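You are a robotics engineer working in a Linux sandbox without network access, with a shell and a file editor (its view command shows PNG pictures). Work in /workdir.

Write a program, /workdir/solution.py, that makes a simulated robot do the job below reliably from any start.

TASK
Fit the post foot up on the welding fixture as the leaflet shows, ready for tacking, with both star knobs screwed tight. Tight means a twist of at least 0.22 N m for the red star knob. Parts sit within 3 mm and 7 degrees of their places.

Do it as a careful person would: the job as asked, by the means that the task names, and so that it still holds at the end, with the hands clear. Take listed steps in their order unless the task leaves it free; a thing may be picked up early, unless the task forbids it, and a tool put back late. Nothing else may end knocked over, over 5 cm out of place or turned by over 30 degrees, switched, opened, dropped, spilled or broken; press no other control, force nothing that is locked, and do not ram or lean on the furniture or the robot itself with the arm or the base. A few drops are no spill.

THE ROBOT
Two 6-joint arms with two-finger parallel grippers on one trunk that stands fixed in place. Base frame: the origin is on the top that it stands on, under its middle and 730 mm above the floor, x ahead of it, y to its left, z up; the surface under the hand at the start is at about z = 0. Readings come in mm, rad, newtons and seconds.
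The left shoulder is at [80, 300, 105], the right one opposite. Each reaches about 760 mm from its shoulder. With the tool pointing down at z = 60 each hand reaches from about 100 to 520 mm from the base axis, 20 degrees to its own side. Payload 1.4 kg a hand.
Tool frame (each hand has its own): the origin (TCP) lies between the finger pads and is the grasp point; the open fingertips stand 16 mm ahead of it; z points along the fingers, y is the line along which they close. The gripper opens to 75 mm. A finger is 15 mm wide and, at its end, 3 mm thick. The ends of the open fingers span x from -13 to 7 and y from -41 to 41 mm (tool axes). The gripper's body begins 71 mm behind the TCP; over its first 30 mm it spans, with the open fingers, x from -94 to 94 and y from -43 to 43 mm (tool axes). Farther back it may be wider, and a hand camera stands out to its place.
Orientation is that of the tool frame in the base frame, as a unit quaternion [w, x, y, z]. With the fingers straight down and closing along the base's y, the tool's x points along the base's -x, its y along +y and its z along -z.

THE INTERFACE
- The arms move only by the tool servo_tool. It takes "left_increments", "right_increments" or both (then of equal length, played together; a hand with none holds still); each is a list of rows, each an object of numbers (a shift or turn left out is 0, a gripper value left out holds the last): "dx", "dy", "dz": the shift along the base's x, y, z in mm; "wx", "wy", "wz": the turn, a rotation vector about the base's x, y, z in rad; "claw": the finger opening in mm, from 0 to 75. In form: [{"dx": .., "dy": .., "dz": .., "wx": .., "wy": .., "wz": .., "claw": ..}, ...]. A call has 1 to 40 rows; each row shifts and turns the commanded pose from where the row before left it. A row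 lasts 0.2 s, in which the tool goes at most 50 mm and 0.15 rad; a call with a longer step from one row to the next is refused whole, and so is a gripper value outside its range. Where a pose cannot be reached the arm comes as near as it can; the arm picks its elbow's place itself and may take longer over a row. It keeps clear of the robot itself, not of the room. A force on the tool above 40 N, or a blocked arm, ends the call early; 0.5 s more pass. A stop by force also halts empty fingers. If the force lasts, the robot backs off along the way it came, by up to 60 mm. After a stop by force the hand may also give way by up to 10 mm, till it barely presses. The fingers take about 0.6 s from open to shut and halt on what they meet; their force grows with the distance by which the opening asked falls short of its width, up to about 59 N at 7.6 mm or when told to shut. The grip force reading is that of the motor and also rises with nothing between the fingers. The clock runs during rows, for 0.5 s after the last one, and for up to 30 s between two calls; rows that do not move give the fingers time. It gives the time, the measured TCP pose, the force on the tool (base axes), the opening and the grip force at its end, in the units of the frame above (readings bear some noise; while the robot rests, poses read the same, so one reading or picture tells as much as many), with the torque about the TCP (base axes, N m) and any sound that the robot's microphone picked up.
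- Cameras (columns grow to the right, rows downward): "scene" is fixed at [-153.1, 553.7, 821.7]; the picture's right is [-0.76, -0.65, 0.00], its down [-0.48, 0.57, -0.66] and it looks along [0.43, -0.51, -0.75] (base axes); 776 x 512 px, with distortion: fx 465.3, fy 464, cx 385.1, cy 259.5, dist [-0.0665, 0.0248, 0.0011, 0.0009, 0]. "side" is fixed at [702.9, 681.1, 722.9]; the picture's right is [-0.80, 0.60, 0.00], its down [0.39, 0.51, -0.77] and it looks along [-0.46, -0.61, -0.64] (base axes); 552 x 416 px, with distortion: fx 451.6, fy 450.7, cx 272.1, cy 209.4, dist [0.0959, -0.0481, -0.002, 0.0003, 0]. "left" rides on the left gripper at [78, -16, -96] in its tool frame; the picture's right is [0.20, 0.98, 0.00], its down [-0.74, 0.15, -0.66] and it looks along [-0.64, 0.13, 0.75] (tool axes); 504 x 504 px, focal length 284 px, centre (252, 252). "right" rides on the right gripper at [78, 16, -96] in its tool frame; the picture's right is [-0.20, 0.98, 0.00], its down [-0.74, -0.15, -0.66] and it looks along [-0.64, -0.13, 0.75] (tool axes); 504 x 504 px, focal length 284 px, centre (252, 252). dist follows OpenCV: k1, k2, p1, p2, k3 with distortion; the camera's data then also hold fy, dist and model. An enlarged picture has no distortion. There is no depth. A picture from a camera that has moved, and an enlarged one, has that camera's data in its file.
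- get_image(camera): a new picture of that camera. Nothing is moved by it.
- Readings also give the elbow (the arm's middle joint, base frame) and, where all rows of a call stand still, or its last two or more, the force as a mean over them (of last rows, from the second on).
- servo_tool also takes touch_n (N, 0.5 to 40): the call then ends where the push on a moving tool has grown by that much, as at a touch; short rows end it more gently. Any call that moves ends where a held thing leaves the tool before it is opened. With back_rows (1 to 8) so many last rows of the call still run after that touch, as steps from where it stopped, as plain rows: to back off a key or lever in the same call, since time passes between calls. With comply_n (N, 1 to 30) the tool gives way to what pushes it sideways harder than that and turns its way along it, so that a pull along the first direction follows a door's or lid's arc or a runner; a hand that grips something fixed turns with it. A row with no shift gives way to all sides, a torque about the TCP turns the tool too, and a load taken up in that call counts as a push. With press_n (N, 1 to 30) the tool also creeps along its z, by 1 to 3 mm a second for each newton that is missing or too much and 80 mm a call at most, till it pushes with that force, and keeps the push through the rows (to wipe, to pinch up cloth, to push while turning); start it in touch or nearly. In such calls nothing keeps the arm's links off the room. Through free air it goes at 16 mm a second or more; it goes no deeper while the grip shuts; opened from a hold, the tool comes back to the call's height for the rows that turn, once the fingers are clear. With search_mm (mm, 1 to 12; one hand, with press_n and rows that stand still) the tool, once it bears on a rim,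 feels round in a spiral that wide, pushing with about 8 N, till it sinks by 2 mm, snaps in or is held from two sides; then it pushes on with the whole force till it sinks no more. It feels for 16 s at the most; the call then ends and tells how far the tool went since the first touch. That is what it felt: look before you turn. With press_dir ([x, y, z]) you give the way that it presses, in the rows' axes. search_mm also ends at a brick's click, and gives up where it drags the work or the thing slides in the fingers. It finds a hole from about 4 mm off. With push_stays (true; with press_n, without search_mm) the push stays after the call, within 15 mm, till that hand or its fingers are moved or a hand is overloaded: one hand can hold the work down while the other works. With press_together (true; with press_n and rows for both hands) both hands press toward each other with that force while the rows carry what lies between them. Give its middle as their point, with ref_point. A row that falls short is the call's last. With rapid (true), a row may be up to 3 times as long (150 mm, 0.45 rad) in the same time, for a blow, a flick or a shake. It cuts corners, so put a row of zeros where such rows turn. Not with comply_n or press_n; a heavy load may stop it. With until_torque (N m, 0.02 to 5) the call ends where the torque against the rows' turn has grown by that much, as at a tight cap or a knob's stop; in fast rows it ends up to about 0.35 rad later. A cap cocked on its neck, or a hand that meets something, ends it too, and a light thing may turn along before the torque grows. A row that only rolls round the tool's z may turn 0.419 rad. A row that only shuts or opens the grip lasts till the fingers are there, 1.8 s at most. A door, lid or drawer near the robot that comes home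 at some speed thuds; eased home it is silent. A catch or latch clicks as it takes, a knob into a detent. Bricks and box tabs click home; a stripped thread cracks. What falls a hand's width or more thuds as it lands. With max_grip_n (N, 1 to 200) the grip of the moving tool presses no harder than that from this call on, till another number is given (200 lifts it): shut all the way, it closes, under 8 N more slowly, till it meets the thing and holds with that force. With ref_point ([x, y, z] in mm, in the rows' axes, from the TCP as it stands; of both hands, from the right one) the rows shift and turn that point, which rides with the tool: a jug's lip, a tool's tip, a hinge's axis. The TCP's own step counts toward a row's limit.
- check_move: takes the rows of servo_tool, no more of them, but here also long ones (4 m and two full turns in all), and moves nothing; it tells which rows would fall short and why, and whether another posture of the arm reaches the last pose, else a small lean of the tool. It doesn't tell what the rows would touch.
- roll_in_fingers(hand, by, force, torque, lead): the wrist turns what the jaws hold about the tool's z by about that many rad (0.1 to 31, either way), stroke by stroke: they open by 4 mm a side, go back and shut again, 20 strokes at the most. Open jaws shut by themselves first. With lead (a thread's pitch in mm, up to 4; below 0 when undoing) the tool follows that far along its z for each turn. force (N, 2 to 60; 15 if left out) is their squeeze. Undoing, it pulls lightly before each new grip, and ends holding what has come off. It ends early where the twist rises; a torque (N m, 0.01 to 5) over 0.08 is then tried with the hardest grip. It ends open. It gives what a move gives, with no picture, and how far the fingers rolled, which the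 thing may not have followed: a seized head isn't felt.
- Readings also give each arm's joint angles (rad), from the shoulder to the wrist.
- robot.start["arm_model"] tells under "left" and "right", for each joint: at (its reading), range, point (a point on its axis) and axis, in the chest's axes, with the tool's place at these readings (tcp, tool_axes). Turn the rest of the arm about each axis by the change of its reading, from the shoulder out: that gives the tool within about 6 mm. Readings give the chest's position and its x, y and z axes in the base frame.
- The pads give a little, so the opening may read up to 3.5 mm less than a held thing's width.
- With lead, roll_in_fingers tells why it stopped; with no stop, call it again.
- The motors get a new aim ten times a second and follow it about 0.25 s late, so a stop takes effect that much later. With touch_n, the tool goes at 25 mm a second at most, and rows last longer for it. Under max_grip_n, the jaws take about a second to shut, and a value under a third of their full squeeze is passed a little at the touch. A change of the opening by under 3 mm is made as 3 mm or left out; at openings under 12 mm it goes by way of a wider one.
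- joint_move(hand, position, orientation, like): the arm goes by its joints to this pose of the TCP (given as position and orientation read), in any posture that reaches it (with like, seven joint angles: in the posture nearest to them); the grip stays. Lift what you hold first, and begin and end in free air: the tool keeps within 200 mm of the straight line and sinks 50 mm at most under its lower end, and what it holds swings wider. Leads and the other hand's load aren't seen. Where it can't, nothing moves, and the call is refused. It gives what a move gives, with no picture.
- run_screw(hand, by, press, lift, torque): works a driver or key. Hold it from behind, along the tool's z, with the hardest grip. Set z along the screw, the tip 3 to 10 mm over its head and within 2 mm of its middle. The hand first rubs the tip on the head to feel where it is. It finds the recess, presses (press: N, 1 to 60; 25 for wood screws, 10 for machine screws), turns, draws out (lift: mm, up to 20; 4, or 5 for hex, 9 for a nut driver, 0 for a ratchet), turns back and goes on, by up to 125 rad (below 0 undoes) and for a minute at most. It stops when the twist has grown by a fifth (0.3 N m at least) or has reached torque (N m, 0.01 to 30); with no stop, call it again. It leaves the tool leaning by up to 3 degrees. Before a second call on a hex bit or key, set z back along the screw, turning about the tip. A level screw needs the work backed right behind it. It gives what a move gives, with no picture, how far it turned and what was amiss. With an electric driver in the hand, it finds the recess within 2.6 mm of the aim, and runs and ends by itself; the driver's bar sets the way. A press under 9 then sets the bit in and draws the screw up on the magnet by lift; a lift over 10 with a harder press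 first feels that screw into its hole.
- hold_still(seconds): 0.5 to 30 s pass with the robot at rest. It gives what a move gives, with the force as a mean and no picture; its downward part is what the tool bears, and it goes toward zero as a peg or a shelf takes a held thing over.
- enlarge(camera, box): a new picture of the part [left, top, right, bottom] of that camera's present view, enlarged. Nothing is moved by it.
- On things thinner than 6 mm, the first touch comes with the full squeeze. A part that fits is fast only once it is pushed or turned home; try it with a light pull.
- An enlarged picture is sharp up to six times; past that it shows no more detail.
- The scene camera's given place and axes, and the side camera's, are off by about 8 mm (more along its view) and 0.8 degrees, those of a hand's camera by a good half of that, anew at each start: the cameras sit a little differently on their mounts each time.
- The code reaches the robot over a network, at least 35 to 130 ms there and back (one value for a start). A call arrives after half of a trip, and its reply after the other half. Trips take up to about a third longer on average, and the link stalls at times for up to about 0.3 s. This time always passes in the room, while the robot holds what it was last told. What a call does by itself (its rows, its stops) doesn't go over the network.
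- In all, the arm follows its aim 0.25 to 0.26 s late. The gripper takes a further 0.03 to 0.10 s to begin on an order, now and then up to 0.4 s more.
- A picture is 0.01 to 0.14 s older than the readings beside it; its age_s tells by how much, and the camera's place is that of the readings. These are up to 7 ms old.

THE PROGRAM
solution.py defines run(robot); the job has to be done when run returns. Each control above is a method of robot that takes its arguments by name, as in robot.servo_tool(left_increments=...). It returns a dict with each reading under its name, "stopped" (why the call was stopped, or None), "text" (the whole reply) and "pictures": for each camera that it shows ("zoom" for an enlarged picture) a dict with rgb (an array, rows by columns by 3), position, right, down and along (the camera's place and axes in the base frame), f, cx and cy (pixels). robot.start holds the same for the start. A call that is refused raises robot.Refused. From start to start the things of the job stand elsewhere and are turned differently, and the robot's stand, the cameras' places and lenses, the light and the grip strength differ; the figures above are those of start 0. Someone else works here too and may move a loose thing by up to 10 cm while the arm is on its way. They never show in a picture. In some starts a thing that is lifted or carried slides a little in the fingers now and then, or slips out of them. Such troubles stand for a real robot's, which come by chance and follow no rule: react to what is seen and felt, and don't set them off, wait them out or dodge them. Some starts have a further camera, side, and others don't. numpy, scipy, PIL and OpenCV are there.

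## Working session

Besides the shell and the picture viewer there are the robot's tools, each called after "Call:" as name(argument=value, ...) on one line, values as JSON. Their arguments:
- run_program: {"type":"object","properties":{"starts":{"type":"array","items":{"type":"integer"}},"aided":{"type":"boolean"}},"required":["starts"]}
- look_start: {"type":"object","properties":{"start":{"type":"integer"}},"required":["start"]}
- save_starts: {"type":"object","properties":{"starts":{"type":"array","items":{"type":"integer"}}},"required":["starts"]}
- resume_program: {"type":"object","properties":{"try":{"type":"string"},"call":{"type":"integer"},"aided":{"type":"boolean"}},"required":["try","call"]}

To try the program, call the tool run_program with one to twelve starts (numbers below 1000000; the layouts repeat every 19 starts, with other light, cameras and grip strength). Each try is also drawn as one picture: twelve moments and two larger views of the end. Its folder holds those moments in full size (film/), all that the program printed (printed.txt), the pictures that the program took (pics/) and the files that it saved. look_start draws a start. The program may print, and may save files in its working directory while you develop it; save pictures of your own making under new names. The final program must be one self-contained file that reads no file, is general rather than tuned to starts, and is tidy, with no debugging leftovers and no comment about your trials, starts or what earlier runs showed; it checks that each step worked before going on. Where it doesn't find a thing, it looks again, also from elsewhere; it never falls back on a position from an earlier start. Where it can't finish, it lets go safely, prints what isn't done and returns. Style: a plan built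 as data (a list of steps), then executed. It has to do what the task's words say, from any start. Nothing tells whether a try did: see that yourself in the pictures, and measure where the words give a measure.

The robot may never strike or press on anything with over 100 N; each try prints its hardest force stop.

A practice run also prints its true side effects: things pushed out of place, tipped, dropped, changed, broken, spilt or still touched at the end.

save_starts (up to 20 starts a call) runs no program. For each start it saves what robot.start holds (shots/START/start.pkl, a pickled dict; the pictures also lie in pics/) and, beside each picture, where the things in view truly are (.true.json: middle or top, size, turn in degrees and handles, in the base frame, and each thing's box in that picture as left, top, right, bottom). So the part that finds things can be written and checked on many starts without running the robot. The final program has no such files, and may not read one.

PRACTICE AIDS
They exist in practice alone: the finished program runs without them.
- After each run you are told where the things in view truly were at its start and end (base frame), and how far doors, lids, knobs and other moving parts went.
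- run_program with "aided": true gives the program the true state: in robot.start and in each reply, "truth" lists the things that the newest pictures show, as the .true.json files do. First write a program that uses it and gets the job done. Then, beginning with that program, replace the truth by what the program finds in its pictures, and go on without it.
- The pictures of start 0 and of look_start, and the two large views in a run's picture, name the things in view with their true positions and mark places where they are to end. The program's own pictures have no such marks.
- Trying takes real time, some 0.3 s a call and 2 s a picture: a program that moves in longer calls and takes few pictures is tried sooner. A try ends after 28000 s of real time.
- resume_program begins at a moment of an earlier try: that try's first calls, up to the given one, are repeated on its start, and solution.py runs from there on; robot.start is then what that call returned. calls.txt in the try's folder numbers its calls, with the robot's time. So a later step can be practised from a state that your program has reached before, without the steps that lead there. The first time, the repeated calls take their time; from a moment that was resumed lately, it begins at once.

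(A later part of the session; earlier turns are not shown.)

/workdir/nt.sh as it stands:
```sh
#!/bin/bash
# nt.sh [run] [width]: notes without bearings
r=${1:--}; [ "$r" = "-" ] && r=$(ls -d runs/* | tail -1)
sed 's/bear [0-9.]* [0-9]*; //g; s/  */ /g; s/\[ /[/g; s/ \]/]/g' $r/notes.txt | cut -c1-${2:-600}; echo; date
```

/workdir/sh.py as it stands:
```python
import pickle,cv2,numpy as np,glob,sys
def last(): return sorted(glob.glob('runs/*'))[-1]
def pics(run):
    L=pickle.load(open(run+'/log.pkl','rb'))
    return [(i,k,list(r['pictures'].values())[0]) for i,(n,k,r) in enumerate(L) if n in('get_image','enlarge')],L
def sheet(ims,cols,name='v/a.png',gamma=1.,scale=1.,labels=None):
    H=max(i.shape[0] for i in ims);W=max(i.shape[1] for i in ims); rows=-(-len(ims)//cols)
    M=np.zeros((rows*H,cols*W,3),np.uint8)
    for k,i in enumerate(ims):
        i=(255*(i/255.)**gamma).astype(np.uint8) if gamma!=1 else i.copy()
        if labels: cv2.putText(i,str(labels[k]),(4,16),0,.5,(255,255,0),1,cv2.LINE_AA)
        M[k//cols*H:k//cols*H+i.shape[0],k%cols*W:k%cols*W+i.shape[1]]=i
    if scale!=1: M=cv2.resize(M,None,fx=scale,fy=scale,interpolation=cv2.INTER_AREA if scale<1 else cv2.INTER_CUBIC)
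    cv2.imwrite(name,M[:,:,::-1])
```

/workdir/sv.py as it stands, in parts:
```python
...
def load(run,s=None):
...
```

View /workdir/v/a.png

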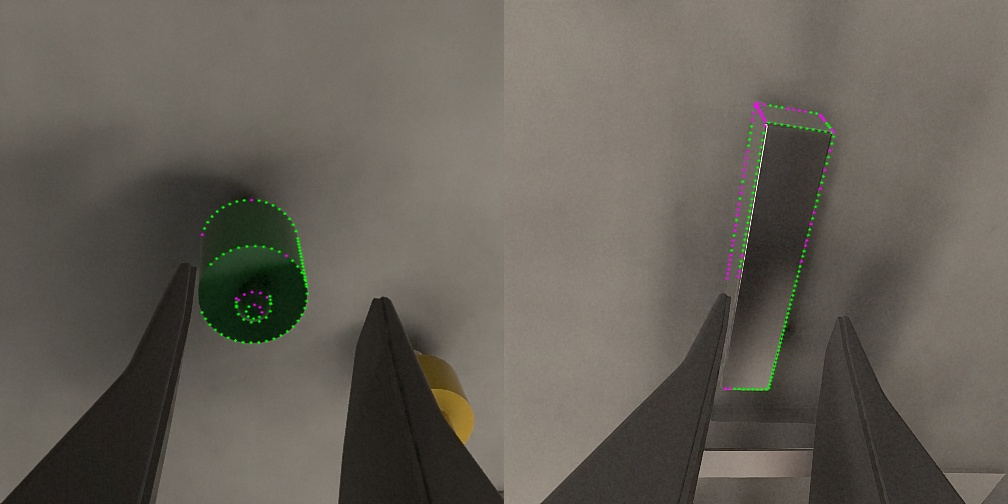

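```bash
cd /workdir && ./nt.sh runs/034_start3 900 | grep -B1 "TROUBLE.*does not sit" | cut -c1-700; echo; ./nt.sh runs/034_start8 900 | grep -B1 -E "TROUBLE.*(does not sit|40 N|knob is not)" | cut -c1-700; echo;  ./nt.sh runs/034_start9 900 | grep -B1 -E "TROUBLE.*(knob is not)" | cut -c1-800; ./nt.sh runs/034_start8 2000 | grep sweep | tail -1 | cut -c 200-900
```

```text
seat rest bar right 0.4; narrow/wide 0.53 0.72; load 0.53 441 [-0.6 -0.8 3.5 -1.7 -1.0 -0.6]; #18; #19; dip [0. 0.] [-0.4 -3.4 -5.9] -5.9; down 7.7 [0.3 -0.8 0.]; sits 0.2 227 [0.4 -0.3 2.8 1.5 2.5 2.7]; #20; #21; 
TROUBLE the rest bar does not sit in its place; sits 0.24 308 [0.4 -0.5 2.8 1.4 3.7 0.4]; #22; #23; patch 146 [251. 167. 33.] bar 0.47; patch 263 [224. 528. 29.] bar 0.11; patch 6 [357. 84. 9.] bar -0.33; patch 13 [72. 203. 17.] bar -0.1; patch 36 [237. 453. 29.] bar 0.12; patch 28 [300. -119. 10.] bar 0.17; patch 40 [13. -61. 9.] bar -0.05; patch 9 [225. 403. 12.] bar 0.02; closer rests rest bar [251. 167. 33.] 0.59 0.39; closer tumbles rest bar [251. 167. 33.] 0.78 0.54; found rest bar [244. 163. 31.] 0.92; #24; #25; 
--
seat locating pin left 0.2; narrow/wide 0.72 0.72; load 0.72 356 [-0.0 0.0 -0.3 0.4 -0.1 -0.0]; #51; #52; dip [0. 0.] [-2.3 -0.2 -1.2] -1.3; dip [0. 0.] [-0.1 0.2 -1.3] -1.3; dip [0.25 -0.5] [1.6 0.3 -1.6] -1.6; dip [0. -0.5] [-1.7 0.8 -2.2] -2.2; dip [0. -0.5] [1.7 -4.4 -4.] -3.9; dip [0. -0.5] [-1.3 0.7 -5.6] -5.6; down 7.3 [-0.8 0.1 6.2]; sits 0.28 204 [-1.7 -0.5 -1.0 3.2 5.3 0.0]; #53; #54; 
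TROUBLE the locating pin does not sit in its place; sits 0.24 193 [-1.6 -0.9 -1.6 1.2 3.8 -0.0]; #55; #56; patch 76 [241. 122. 33.] pin 0.51; found locating pin [241. 122. 34.] 0.0; 

seat clamp strap right 0.3; narrow/wide 0.86 0.85; load 0.86 558 [-1.5 -0.2 0.6 -0.9 -0.1 -0.3]; #57; #58; dip [0. 0.] [-2.7 -3.3 -0.7] -0.7; dip [0. 0.] [1. 0.7 -9.7] -9.7; down 1.3 [0.2 0.6 -0.4]; sits 0.79 589 [0.1 -0.4 3.3 1.3 0.3 0.0]; #59; #60; 
TROUBLE the clamp strap does not sit in its place; sits 0.84 1013 [0.8 0.5 0.6 -0.4 -1.0 -0.5]; #61; #62; 
--
seat star knob right 0.5; narrow/wide 0.63 0.63; load 0.63 923 [1.4 -0.1 -1.1 -0.1 -0.3 -0.5]; #69; #70; dip [0. 0.] [-0.2 0.6 -0.4] -0.4; STOP stopped in row 10 (right hand): the held thing left the tool; the commanded pose is now the measured one; SHORT []; pull 4.2; dip [0. -0.25] [21.4 -5.3 -4.3] -4.3; pull 6.2; dip [0. -0.25] [-16.1 0.3 -16.6] -16.6; pull 5.4; STOP stopped in row 6 (right hand): the force on the tool passed its limit at 40 N (the readings are from after the stop); the commanded pose is now the measured one; SHORT []; 
TROUBLE the right arm was stopped: stopped in row 6 (right hand): the force on the tool passed its limit at 40 N (the readings are from after the stop); the commanded pose is now the measured one; patch 80 [137. -6. 9.] knob 0.71; found star knob [135. -4. 11.] -1.0; 
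--
seat star knob left 0.3; narrow/wide 0.69 0.69; load 0.69 802 [0.3 0.1 -0.5 0.2 -0.3 0.3]; #75; #76; dip [0. 0.] [-1.6 3.4 0.2] 0.2; pull 1.0; dip [0. 0.] [-3.5 -2.3 -0.] -0.0; pull 1.1; dip [0. 0.] [-3.5 -2.1 -0.] -0.0; pull 1.1; dip [0. 0.] [-3.2 -1.9 -0.2] -0.2; pull 1.0; dip [0. 0.] [-3.4 -1.9 -0.4] -0.4; pull 1.2; 
TROUBLE the star knob is not in the left hand; patch 77 [313. 13. 62.] knob 0.51; found star knob [304. 22. 77.] 1.0; 

seat star knob right 0.2; narrow/wide 0.76 0.76; load 0.76 1007 [-1.4 -0.0 -0.0 -0.4 -0.7 -0.2]; #62; #63; dip [0. 0.] [-3. 0. -0.8] -0.8; pull 13.4; dip [0. 0.] [0.4 -0.8 -1.8] -1.8; STOP stopped in row 8 (right hand): the held thing left the tool; the commanded pose is now the measured one; SHORT []; pull 5.8; dip [0. 0.25] [2.3 0.6 13.9] 13.9; pull 12.2; dip [0. 0.25] [-7.4 1.4 13.5] 13.5; pull 10.5; dip [0. 0.25] [-1. 0.2 13.8] 13.8; pull 11.6; 
TROUBLE the star knob is not in the right hand; patch 54 [307. -82. 68.] knob 0.57; found star knob [304. -85. 77.] 1.0; 
--
seat star knob right 0.2; narrow/wide 0.73 0.72; load 0.73 1021 [-0.9 -0.0 1.3 -0.2 -0.5 -0.2]; #65; #66; dip [0. 0.] [-0.1 -0.1 -1.2] -1.2; STOP stopped in row 8 (right hand): the held thing left the tool; the commanded pose is now the measured one; SHORT []; pull 6.4; dip [0.25 0.25] [4.5 0.5 12.5] 12.5; pull 13.6; dip [0.25 0.25] [-5.4 -0.1 12.5] 12.5; pull 11.8; dip [0.25 0.25] [-3.7 0.6 12.5] 12.5; pull 10.1; dip [0.25 0.25] [0.2 2.1 12.3] 12.3; pull 13.4; 
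TROUBLE the star knob is not in the right hand; patch 34 [306. -84. 69.] knob 0.65; found star knob [306. -84. 77.] 1.0; 
 2.]; 606:0.03/29 [1. 7. 2.]; 790:0.02/29 [1. 6. 2.]; 973:0.05/29 [1. 7. 2.]; 1156:0.05/29 [1. 7. 2.]; 1340:0.05/29 [1. 8. 3.]; 1523:0.04/29 [1. 7. 1.]; 1707:0.05/29 [1. 6. 2.]; 1890:0.07/29 [2. 7. 2.]; 2072:0.17/29 [1. 8. 2.]; STOP stopped in row 20 (right hand): the torque grew by the amount asked; the commanded pose is now the measured one; SHORT []; 2187:0.01/29; 2192:0.75/29; 2197:0.96/30; sits 0.81 846 [0.3 -0.9 -0.5 -0.8 -0.9 4.7]; #85; #86; 
```

```bash
cd /workdir && cat > fc.py <<'E'
import pickle,sys
# call number of kept picture ids: list picture calls with index
L=pickle.load(open(f'runs/{sys.argv[1]}/log.pkl','rb'))
print([(i,r['stopped'][:60]) for i,(n,k,r) in enumerate(L) if r.get('stopped')])
E
python3 fc.py 034_start9; python3 fc.py 034_start8; python3 - <<'E'
from sh import *
sheet([cv2.resize(cv2.imread(f'runs/034_start{s}/fit{i:03d}.jpg')[:,:,::-1],(336,336),interpolation=cv2.INTER_AREA) for s,i in ((3,18),(3,19),(3,20),(3,21),(3,51),(3,52),(3,53),(3,54))],4)
E
```

```text
[(408, 'stopped in row 8 (right hand): the held thing left the tool;'), (448, 'stopped in row 8 (right hand): the held thing left the tool;'), (549, 'stopped in row 9 (right hand): the torque grew by the amount'), (609, 'stopped in row 34 (right hand): the torque grew by the amoun')]
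[(277, 'stopped in row 6 (right hand): the held thing left the tool;'), (378, 'stopped in row 10 (right hand): the held thing left the tool'), (389, 'stopped in row 6 (right hand): the force on the tool passed '), (524, 'stopped in row 26 (left hand): the torque grew by the amount'), (596, 'stopped in row 20 (right hand): the torque grew by the amoun')]
```

View /workdir/v/a.png

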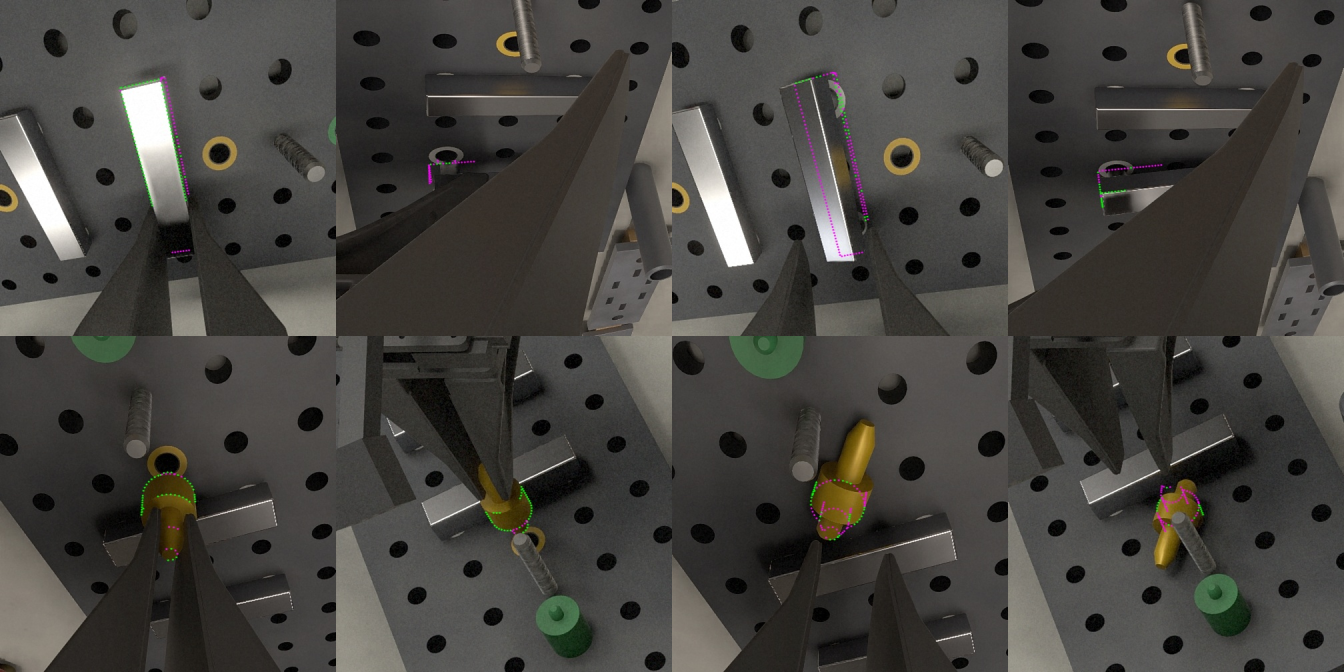

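```bash
cd /workdir && wc -l src/*.py
```

```text
   118 src/a_math.py
    57 src/b_kin.py
   148 src/c_shape.py
   197 src/d_parts.py
   244 src/e_vision.py
    98 src/f_world.py
   288 src/g_arm.py
   258 src/h_survey.py
   264 src/i_find.py
   194 src/j_plan.py
    27 src/k_steps.py
   352 src/l_work.py
    21 src/m_main.py
  2266 total
```

```bash
cd /workdir && cat src/a_math.py src/b_kin.py src/c_shape.py src/d_parts.py
```

```text
"""Fits the post foot up on the welding fixture with two arms, guided by the cameras."""
import collections
import functools
import itertools
import math

import cv2
import numpy as np
from scipy.spatial import ConvexHull

cv2.setNumThreads(1)

# ---------------------------------------------------------------- poses (mm, rad; 4 x 4 matrices)

EX, EY, EZ = np.eye(3)
DEG = math.pi / 180
SPIN = np.array([np.cross(np.eye(3), axis) for axis in np.eye(3)])


def unit(v):
    v = np.asarray(v, float)
    return v / np.maximum(np.linalg.norm(v, axis=-1, keepdims=True), 1e-12)


def norm(v):
    return float(np.linalg.norm(v))


def rot(vector):
    return cv2.Rodrigues(np.asarray(vector, float).reshape(3, 1))[0]


def rotvec(R):
    axis = np.array([R[2, 1] - R[1, 2], R[0, 2] - R[2, 0], R[1, 0] - R[0, 1]]) / 2
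    sine, cosine = norm(axis), (np.trace(R) - 1) / 2
    if sine < 1e-6:
        return axis if cosine > 0 else cv2.Rodrigues(np.ascontiguousarray(R))[0].ravel()
    return axis / sine * math.atan2(sine, cosine)


def pose(p=(0, 0, 0), R=None):
    T = np.eye(4)
    T[:3, 3] = p
    if R is not None:
        T[:3, :3] = R
    return T


def shift(x=0., y=0., z=0.):
    return pose((x, y, z))


def turn(axis, degrees):
    return pose(R=rot(np.asarray(axis, float) * degrees * DEG))


def inv(T):
    return pose(-T[:3, :3].T @ T[:3, 3], T[:3, :3].T)


def apply(T, points):
    """The points carried by one pose, or by each of a stack of poses."""
    return np.asarray(points) @ np.swapaxes(T[..., :3, :3], -1, -2) + (T[:3, 3] if T.ndim == 2 else T[..., None, :3, 3])


def nudge(T, d):
    """T shifted by d[:3] and turned by d[3:] about its own origin, in the outer frame's axes."""
    return pose(T[:3, 3] + d[:3], rot(d[3:]) @ T[:3, :3])


def gap(A, B):
    """The nudge that takes pose A to pose B."""
    return np.r_[B[:3, 3] - A[:3, 3], rotvec(B[:3, :3] @ A[:3, :3].T)]


def align(a, b):
    """The least rotation that takes direction a to direction b."""
    axis = np.cross(a, b)
    if norm(axis) < 1e-9 and np.dot(a, b) < 0:
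        return rot(unit(np.cross(a, EX if abs(a[0]) < .9 else EY)) * math.pi)
    return rot(unit(axis) * math.atan2(norm(axis), np.dot(a, b)))


def plumb(T):
    """T with its z set straight up or straight down, whichever is nearer."""
    return pose(T[:3, 3], align(T[:3, 2], EZ * np.sign(T[2, 2])) @ T[:3, :3])


def orthonormal(M):
    u, _, vt = np.linalg.svd(M)
    return u @ vt


def from_quaternion(q):
    v = np.asarray(q[1:], float)
    return rot(unit(v) * 2 * math.atan2(norm(v), q[0]))


def cross(a, b):
    a, b = np.asarray(a), np.asarray(b)
    return np.stack([a[..., 1] * b[..., 2] - a[..., 2] * b[..., 1], a[..., 2] * b[..., 0] - a[..., 0] * b[..., 2],
                     a[..., 0] * b[..., 1] - a[..., 1] * b[..., 0]], -1)


def dot(a, b):
    return np.einsum("...i,...i->...", a, b)


def wrap(angle):
    return (angle + math.pi) % (2 * math.pi) - math.pi


def yaws(count):
    return np.array([turn(EZ, 360 * i / count) for i in range(count)])


SAME = np.eye(4)
DOWN = turn(EY, 180)


# ---------------------------------------------------------------- arm kinematics

SIDE = {"left": 1, "right": -1}
LINKS = np.array([[0, 0, 0], [20.4, 0, 105], [0, 0, 264], [-60, 0, 244.6], [0, 0, 74], [0, 0, 0], [44, 0, 166.2]])
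AXES = np.array([EZ, EY, EY, EY, EX, EZ])
SPINS = [np.cross(np.eye(3), axis) for axis in AXES]
LOW = np.array([-2.55, -1.536, .42, -1.536, -1.536, -2.059])
HIGH = np.array([2.55, 2.059, 3.054, 1.536, 1.536, 2.059])


def shoulder(hand):
    return np.array([60., 300. * SIDE[hand], 0.])


def chain(hand, q):
    """Tool pose, and a point on each joint's axis with that axis; for one set of angles or a stack of them."""
    p, R = shoulder(hand) + np.zeros(q.shape[:-1] + (3,)), np.eye(3)
    sines, cosines = np.sin(q)[..., None, None], np.cos(q)[..., None, None]
    points, axes = [], []
    for j, K in enumerate(SPINS):
        p = p + R @ LINKS[j]
        R = R @ (np.eye(3) + sines[..., j, :, :] * K + (1 - cosines[..., j, :, :]) * (K @ K))
        points.append(p)
        axes.append(R @ AXES[j])
    T = np.zeros(q.shape[:-1] + (4, 4))
    T[..., :3, :3], T[..., :3, 3], T[..., 3, 3] = R, p + R @ LINKS[6], 1
    return T, np.stack(points, -2), np.stack(axes, -2)


def forward(hand, q):
    return chain(hand, q)[0]


def joints(hand, T):
    """Joint angles for one tool pose or a stack of them; not a number where it is too far away."""
    R = T[..., :3, :3]
    w = T[..., :3, 3] - R @ LINKS[6] - shoulder(hand)
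    yaw = np.arctan2(w[..., 1], w[..., 0])
    c, s = np.cos(yaw)[..., None], np.sin(yaw)[..., None]
    out, across = c * R[..., 0, :] + s * R[..., 1, :], c * R[..., 1, :] - s * R[..., 0, :]
    pitch = (np.arctan2(out[..., 2], R[..., 2, 2]) + 1) % (2 * math.pi) - 1
    r = np.hypot(w[..., 0], w[..., 1]) - LINKS[1, 0] - LINKS[4, 2] * np.sin(pitch)
    z = w[..., 2] - LINKS[1, 2] - LINKS[4, 2] * np.cos(pitch)
    upper, fore = LINKS[2, 2], norm(LINKS[3])
    with np.errstate(invalid="ignore"):
        bend = np.arccos((r * r + z * z - upper ** 2 - fore ** 2) / (2 * upper * fore))
    lift = np.arctan2(r, z) - np.arctan2(fore * np.sin(bend), upper + fore * np.cos(bend))
    elbow = bend - math.atan2(LINKS[3, 0], LINKS[3, 2])
    return np.stack([yaw, lift, elbow, pitch - lift - elbow, -np.arcsin(np.clip(across[..., 2], -1, 1)),
                     np.arctan2(across[..., 0], across[..., 1])], -1)


def slack(q):
    """How far the joints are from their nearest stop; below zero out of reach."""
    return np.nan_to_num(np.minimum(q - LOW, HIGH - q), nan=-1.).min(-1)


# ---------------------------------------------------------------- solid models

def rectangle(width, depth, x=0., y=0.):
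    return np.array([[-1, -1], [1, -1], [1, 1], [-1, 1]]) * [width / 2, depth / 2] + [x, y]


def circle(radius, x=0., y=0., sides=24):
    a = (np.arange(sides) + .5) * 2 * math.pi / sides
    return np.c_[x + radius * np.cos(a), y + radius * np.sin(a)]


def mirrored(half):
    """An anticlockwise outline from its right half, listed from the bottom up."""
    half = np.array(half, float)
    return np.r_[half, half[::-1] * [-1, 1]]


class Shape:
    """A rigid thing: points along its edges to match with pictures, convex pieces for hiding and collision."""

    def __init__(self, spacing=1.5):
        self.spacing, self.lines, self.cones, self.pieces = spacing, [], [], []

    def line(self, a, b, face_a, face_b):
        count = max(1, int(norm(b - a) / self.spacing + .37))
        points = a + np.outer((np.arange(count) + .5) / count, b - a)
        self.lines.append(np.c_[points, np.tile(np.r_[(b - a) / count, face_a, face_b], (count, 1))])

    def rim(self, outline, z, up, frame=SAME, hole=False):
        points, R = apply(frame, np.c_[outline, np.full(len(outline), z)]), frame[:3, :3]
        for a, b in zip(points, np.roll(points, -1, 0)):
            self.line(a, b, R[:, 2] * up, unit(cross(b - a, R[:, 2])) * (-1 if hole else 1))

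    def piece(self, outline, z0, z1, frame=SAME):
        self.pieces.append(apply(frame, [(x, y, z) for x, y in outline for z in (z0, z1)]))

    def prism(self, outline, z0, z1, holes=(), pieces=None, frame=SAME):
        for z, up in ((z0, -1), (z1, 1)):
            self.rim(outline, z, up, frame)
            for hole in holes:
                self.rim(hole, z, up, frame, hole=True)
        sides = unit(np.roll(outline, -1, 0) - outline)
        outward = np.c_[sides[:, 1], -sides[:, 0], np.zeros(len(sides))] @ frame[:3, :3].T
        for i, (x, y) in enumerate(outline):
            if sides[i - 1, 0] * sides[i, 1] - sides[i - 1, 1] * sides[i, 0] > .45:
                self.line(*apply(frame, [(x, y, z0), (x, y, z1)]), outward[i - 1], outward[i])
        for part in [outline] if pieces is None else pieces:
            self.piece(part, z0, z1, frame)
        return self

    def lathe(self, profile, x=0., y=0.):
        """A convex turned piece; its profile is (radius, z) from the bottom up."""
        profile = np.array(profile, float)
        steps = np.diff(np.r_[[[0, profile[0, 1]]], profile, [[0, profile[-1, 1]]]], axis=0)
        faces = unit(np.c_[steps[:, 1], -steps[:, 0]])
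        for (r, z), below, above in zip(profile, faces, faces[1:]):
            count = max(8, int(2 * math.pi * r / self.spacing + .37))
            out = np.c_[circle(1, sides=count), np.zeros(count)]
            self.lines.append(np.c_[out * r + [x, y, z], cross(EZ, out) * 2 * math.pi * r / count,
                                    out * below[0] + EZ * below[1], out * above[0] + EZ * above[1]])
        self.cones += [(x, y, *a, *b) for a, b in zip(profile, profile[1:])]
        self.pieces.append(np.array([(u, v, z) for r, z in profile for u, v in circle(r, x, y, 12)]))
        return self

    def loft(self, sections):
        """A piece through a row of cross sections, each a loop of corners; the first is its free end."""
        sections = np.array(sections, float)
        for i, (a, b) in enumerate(zip(sections, sections[1:])):
            faces = unit(cross(np.roll(b, -1, 0) - a, b - np.roll(a, -1, 0)))
            faces *= np.sign(dot(faces, a + np.roll(a, -1, 0) - 2 * a.mean(0)))[:, None]
            for k in range(len(a)):
                self.line(a[k], b[k], faces[k - 1], faces[k])
                if i == 0:
                    self.line(a[k - 1], a[k], faces[k - 1], EZ * np.sign(a[0, 2] - b[0, 2]))
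            self.pieces.append(np.r_[a, b])
        return self

    def finish(self):
        self.samples = np.concatenate(self.lines) if self.lines else np.zeros((0, 12))
        hulls = [np.unique(ConvexHull(p).equations.round(4), axis=0) for p in self.pieces]
        self.planes = np.concatenate(hulls)
        self.starts = np.cumsum([0] + [len(h) for h in hulls[:-1]])
        self.corners = np.concatenate(self.pieces)
        self.low, self.high = self.corners.min(0), self.corners.max(0)
        self.middle = (self.low + self.high) / 2
        self.radius = np.linalg.norm(self.corners - self.middle, axis=1).max()
        return self

    def edges(self, eye):
        """Edge points facing the eye: place, step along the edge, outward direction, and whether on the outline."""
        P, step, a, b = np.split(self.samples, 4, axis=1)
        sight = unit(eye - P)
        fa, fb = dot(a, sight), dot(b, sight)
        seen = np.maximum(fa, fb) > .03
        rows = [np.c_[P, step, unit(a + b), np.minimum(fa, fb) < .03][seen]]
        for x, y, r0, z0, r1, z1 in self.cones:
            toward, slope = eye[:2] - [x, y], (r1 - r0) / (z1 - z0)
            cosine = (r0 + slope * (eye[2] - z0)) / max(norm(toward), 1e-6)
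            if abs(cosine) < 1:
                count = max(1, int((z1 - z0) / self.spacing + .37))
                for angle in math.atan2(toward[1], toward[0]) + math.acos(cosine) * np.array([1, -1]):
                    out = np.array([math.cos(angle), math.sin(angle), 0])
                    along = (out * (r1 - r0) + EZ * (z1 - z0)) / count
                    points = out * r0 + [x, y, z0] + np.outer(np.arange(count) + .5, along)
                    rows.append(np.c_[points, np.tile(np.r_[along, unit(out - EZ * slope), 1], (count, 1))])
        return np.concatenate(rows)

    def distance(self, points):
        """About how far the points are outside; below zero inside."""
        heights = points @ self.planes[:, :3].T + self.planes[:, 3]
        return np.maximum.reduceat(heights, self.starts, axis=-1).min(-1)

    def hides(self, points, eye, margin=0.):
        """Which points the eye cannot see for this shape, grown by the margin."""
        ray = points - eye
        t = np.clip(ray @ (self.middle - eye) / dot(ray, ray), 0, 1)
        near = np.linalg.norm(eye + ray * t[:, None] - self.middle, axis=1) < self.radius + 2 * margin + 1
        hidden = np.zeros(len(points), bool)
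        if near.any():
            start = (points[near] @ self.planes[:, :3].T + self.planes[:, 3] - margin).astype(np.float32)
            end = (self.planes[:, :3] @ eye + self.planes[:, 3] - margin).astype(np.float32)
            t = start / (start - end + 1e-9)
            enter = np.where(start > 0, np.where(end > 0, 2, t), 0)
            leave = np.where((end > 0) & (start <= 0), t, 1)
            hidden[near] = (np.maximum.reduceat(enter, self.starts, axis=1)
                            < np.minimum.reduceat(leave, self.starts, axis=1)).any(1)
        return hidden


class Rod:
    """A link of an arm, as a round-ended rod between two points."""

    def __init__(self, a, b, girth):
        self.a, self.b, self.girth = a, b, girth
        self.middle, self.radius = (a + b) / 2, np.linalg.norm(b - a, axis=-1) / 2 + girth

    def distance(self, points):
        a, along = self.a[..., None, :], (self.b - self.a)[..., None, :]
        t = np.clip(dot(points - a, along) / dot(along, along), 0, 1)
        return np.linalg.norm(points - a - t[..., None] * along, axis=-1) - self.girth

    def hides(self, points, eye, margin=0.):
        ray, centres = points - eye, np.linspace(self.a, self.b, 8) - eye
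        squared, along = dot(ray, ray)[:, None], ray @ centres.T
        t = np.clip(along / squared, 0, 1)
        return (t * t * squared - 2 * t * along + dot(centres, centres) < (self.girth + margin) ** 2).any(1)


# ---------------------------------------------------------------- the parts, the furniture and the hand

UPRIGHT = pose(R=np.array([EY, EZ, EX]).T)
PEG = [(2.6, -13), (4.2, -11.4), (4.2, 0)]
DECK = 24.
GREEN, YELLOW, BLUE, RED = (-.75, -.52), (.3, -1.9), (-.5, .65), (1.15, -.15)  # logs of red and blue over green


def box(x0, x1, y0, y1):
    return np.array([(x0, y0), (x1, y0), (x1, y1), (x0, y1)], float)


def tab(y):
    return [(y - 7, 0), (y - 7, -5.5), (y - 5.5, -7), (y + 5.5, -7), (y + 7, -5.5), (y + 7, 0)]


def plate(outline, pieces, pairs=()):
    """A 5 mm plate standing in the y-z plane; each of the pairs is a piece that it has on both sides."""
    pieces = list(pieces) + [np.array(piece) * [side, 1] for piece in pairs for side in (1, -1)]
    return Shape().prism(np.array(outline, float), -2.5, 2.5, pieces=pieces, frame=UPRIGHT)


def gusset_shape():
    body = [(-14, 0), (14, 0), (14, 32), (4.3, 32), (-14, 7)]
    return plate(body[:1] + tab(0) + body[1:], [body, tab(0)])


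def cheek_shape():
    horn = [(30, 48.3), (28.3, 50), (21.7, 50), (20, 48.3), (20, 25)]
    middle = [(14, 25), (14, 48.3), (12.3, 50)]
    return plate(mirrored(tab(16) + [(30, 0)] + horn + middle), [box(-30, 30, 0, 25), mirrored(middle)],
                 [tab(16), horn + [(30, 25)]])


def web_shape():
    middle, top = [(10.3, 0), (12, 1.7), (12, 25)], [(7, 50), (7, 57.5), (5.5, 59)]
    leg = [(18, 25), (18, 1.7), (19.7, 0), (23.3, 0), (25, 1.7)]
    return plate(mirrored(middle + leg + [(25, 50)] + top), [box(-25, 25, 25, 50), mirrored(middle), mirrored(top)],
                 [leg + [(25, 25)]])


def sole_shape():
    holes = [hole for s in (1, -1) for hole in (circle(5.6, 0, 60 * s), rectangle(6, 15, 0, 35 * s),
                                                rectangle(6, 15, 15, 16 * s), rectangle(6, 15, -15, 16 * s))]
    return Shape().prism(rectangle(50, 160), 0, 8, holes)


def crown_shape():
    return Shape().prism(rectangle(50, 70), 0, 6, [circle(11.3)] + [rectangle(15.3, 6.2, 0, y) for y in (17, -17)])


def knob_shape():
    ring = circle(1, sides=60)
    star = ring * (16.3 + 1.75 * np.cos((np.arange(60) + .5) * math.pi / 5))[:, None]
    shape = Shape().lathe([(10, 0), (10, 9.3)])
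    for outline, z, up in ((star, 9.3, -1), (star, 20.3, 1), (star - 1.64 * ring, 22.2, 1)):
        shape.rim(outline, z, up)
    for z, up in ((0, -1), (22.2, 1)):
        shape.rim(circle(4.3), z, up, hole=True)
    for first in (0, 10, 20):
        shape.piece(star[np.array([-3, -1, 0, 2, 27, 29, 30, 32]) + first], 9.3, 20.3)
    shape.piece(circle(14.7, sides=12), 9.3, 21.6)
    return shape


def pipe_shape():
    shape = Shape().lathe([(9.2, 0), (10.6, 1.4), (10.6, 83.6), (9.2, 85)])
    shape.rim(circle(7.8), 85, 1, hole=True)
    shape.rim(circle(7.8), 0, -1, hole=True)
    return shape


def fixture_shape():
    shape = Shape(2.).prism(rectangle(156, 336), -16.3, 0)
    for i, j in itertools.product(range(-2, 3), range(-5, 6)):
        if (i, abs(j)) == (0, 3):
            shape.lathe([(4, 0), (4, 41.3), (3, 42.5)], 0, 30 * j)
        else:
            shape.rim(circle(4.8, 30 * i, 30 * j, 14), 0, 1, hole=True)
        if (abs(i), abs(j)) in ((0, 2), (0, 4), (1, 1)):
            shape.rim(circle(8.74, 30 * i, 30 * j), 0, 1, hole=True)
    return shape.finish()


def furniture_shape():
    """The wooden holders that are screwed to the table round the fixture, in the fixture's frame."""
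    holders = [(-60, 40, 230, 440, 20), (98, 112, 190, 350, 13), (-55, 45, -445, -225, 18)]
    lath, shape = (100, 130, -435, -175, 14), Shape(2.)
    for *sides, height in holders:
        shape.prism(box(*sides), -DECK, height - DECK)
    shape.piece(box(*lath[:4]), -DECK, lath[4] - DECK)
    for x, y in itertools.product((-36, 16), (265, 320)):
        shape.rim(circle(5.2, x, y, 14), 20 - DECK, 1, hole=True)
    for x0, x1, y0, y1, _ in holders + [lath, (0, 0, -168, 168, 0)]:
        for y in (y0 - 11, y1 + 11):
            shape.prism(rectangle(23.5, 22, (x0 + x1) / 2, y), -DECK, 3 - DECK)
            shape.piece(circle(4.5, (x0 + x1) / 2, y, 6), -DECK, 6 - DECK)
    return shape.finish()


def walls_shape():
    """The room's walls along the far side and the right end of the table, in the fixture's frame."""
    shape = Shape()
    shape.piece(box(-400, 900, -1100, -625), -DECK, 900)
    shape.piece(box(460, 900, -1100, 1100), -DECK, 900)
    return shape.finish()


def mast_shape():
    shape = Shape().lathe([(51, 0), (51, 40)])
    for x0, x1, half, height in ((-34, 34, 34, 58), (-30, 30, 30, 118), (-55, 18, 22, 200), (-140, -15, 22, 450)):
        shape.piece(box(x0, x1, -half, half), 0, height)
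    return shape.finish()


class Kind:
    """A sort of part: its shape and colour, into how many like turns it divides about its z, which of its
    directions can point up when it lies free, its grips as (closing axis, width, points between the pads),
    and whether it is the same upside down."""

    def __init__(self, name, shape, colour, turns, ups, grips, flips=False):
        self.name, self.shape, self.colour, self.grips = name, shape.finish(), colour, grips
        self.round, self.symmetries = turns == 24, yaws(turns)
        self.skin = np.r_[shape.corners, shape.edges(np.array([900., 0, 0]))[::4, :3], shape.samples[::6, :3]]
        cloud = np.random.default_rng(0).uniform(shape.low, shape.high, (400, 3))
        self.core = cloud[shape.distance(cloud) < -1.5][:60]
        self.mass = 7.8e-6 * np.prod(shape.high - shape.low) * np.mean(shape.distance(cloud) < 0)
        self.ups = unit(ups)
        self.rests = [self.resting(up) for up in self.ups]
        self.tumbles = [self.resting((turn(EZ, round_) @ turn(EY, tilt))[:3, 2]) for tilt in range(0, 91 if flips else 181, 18)
                        for round_ in np.arange(0, 360 / turns, 22.5 / max(math.sin(tilt * DEG), .06))]

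    def resting(self, up):
        """The pose in which this direction points up and the part touches the table."""
        T = pose(R=align(up, EZ))
        return shift(z=-apply(T, self.shape.corners)[:, 2].min()) @ T


BAR = Kind("rest bar", Shape().prism(rectangle(78, 16), 0, 14).lathe(PEG, 30).lathe(PEG, -30), None, 2, [EZ, EY, -EZ],
           [(EY, 16, [(x, 0, 7.5) for x in (-18, 0, 18)]), (EZ, 14, [(x, 0, 7) for x in (-12, 0, 12)]),
            (EY, 8.4, [(x, 0, -7) for x in (-30, 30)])])
POST = Kind("heel post", Shape().lathe(PEG).lathe([(10, 0), (10, 22)]).lathe([(3.1, 22), (3.1, 26.3), (1.4, 28)]),
            GREEN, 24, [EZ, EX, (-.57, 0, -.82)], [(EY, 20, [(0, 0, z) for z in (4, 11, 17)])])
PIN = Kind("locating pin", Shape().lathe(PEG).lathe([(10, 0), (10, 14)]).lathe([(5.1, 14), (5.1, 26), (2.5, 34)]),
           YELLOW, 24, [EZ, EX, (-.94, 0, -.35)], [(EY, 20, [(0, 0, z) for z in (3, 8)]), (EY, 10.2, [(0, 0, 22)])])
SOLE = Kind("sole plate", sole_shape(), None, 2, [EZ], [(EX, 50, [(0, y, 4) for y in (-8, 0, 8)])], True)
STRAP = Kind("clamp strap", Shape().prism(box(-11, 11, -21, 39), 0, 11.8, [circle(4.7), circle(3.9, 0, 30)]), BLUE, 1,
             [EZ, EX], [(EX, 22, [(0, y, 6) for y in (-8, 8, 22)]), (EZ, 12, [(0, y, 6) for y in (-12, 15)])], True)
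KNOB = Kind("star knob", knob_shape(), RED, 6, [EZ, -EZ, EY, (0, -.8, .6)],
            [(EY, 31, [(0, 0, 15)]), (EX, 36, [(0, 0, 15)])])
GUSSET = Kind("gusset plate", gusset_shape(), None, 1, [EX, -EX],
              [(EX, 5, [(0, 8, 22), (0, 5, 14), (0, -3, 10)]), (EY, 28, [(0, 0, 5)])])
CHEEK = Kind("cheek plate", cheek_shape(), None, 2, [EX],
             [(EX, 5, [(0, 0, 38), (0, 0, 28), (0, 20, 14), (0, -20, 14)]), (EY, 60, [(0, 0, 12), (0, 0, 24)])])
WEB = Kind("web plate", web_shape(), None, 2, [EX],
           [(EX, 5, [(0, 0, 52), (0, 0, 46), (0, -14, 41), (0, 14, 41)]), (EY, 50, [(0, 0, 12), (0, 0, 26)])])
CROWN = Kind("crown plate", crown_shape(), None, 2, [EZ], [(EX, 50, [(0, y, 3) for y in (-10, 0, 10)])], True)
PIPE = Kind("socket pipe", pipe_shape(), None, 24, [EZ, EX], [(EY, 21.2, [(0, 0, z) for z in (22, 42, 66, 74)])], True)
FIXTURE, FURNITURE = fixture_shape(), furniture_shape()

FINGER = [(14, 6, -6.4, -.1, 2.8), (-13.5, 6, -29.7, .75, 7.5), (-40, 6.2, -53.7, 2.55, 18.5), (-57, 10, -69, 2.5, 22)]
MOUNTS = {hand: pose((78.4, -16.2 * s, -96.2), orthonormal(np.array(
    [[.203 * s, .979, 0], [-.7383, .1528 * s, -.657], [-.6432, .1335 * s, .754]]).T)) for hand, s in SIDE.items()}


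@functools.lru_cache(None)
def fingers_shape(opening, spacing=2., sections=4):
    """Both fingers, from their sections (z, front x, back x, inner face, outer face)."""
    shape = Shape(spacing)
    for side in (1, -1):
        shape.loft([[(x, side * (opening / 2 + y), z) for x, y in ((front, inner), (front, outer), (back, outer), (back, inner))]
                    for z, front, back, inner, outer in FINGER[:sections]])
    return shape.finish()


@functools.lru_cache(None)
def body_shape(opening):
    """The hand behind its fingers."""
    shape, half = Shape(16.), opening / 2
    for x0, x1, y0, y1, z0, z1 in ((-98, 12, half, half + 22, -71, -57), (-98, 12, -half - 22, -half, -71, -57),
                                   (-94, 4, -46, 46, -90, -66), (-96, -14, -32, 32, -195, -90)):
        shape.prism(box(x0, x1, y0, y1), z0, z1)
    return shape.finish()


def leaflet_shape(width=420., length=297., lean=27.):
    """The leaflet's stand, with its origin in the middle of the board's foot."""
    board = turn(EY, lean - 90)
    strips = [box(s, s + length / 24, -width / 2, width / 2) for s in np.arange(24) * length / 24]
    shape = Shape(5.).prism(box(0, length, -width / 2, width / 2), -2, 0, pieces=strips, frame=board)
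    shape.piece(box(length * math.sin(lean * DEG), 185, -width / 2, width / 2), 0, 150)
    return shape.finish()


LEAFLET = leaflet_shape()
```

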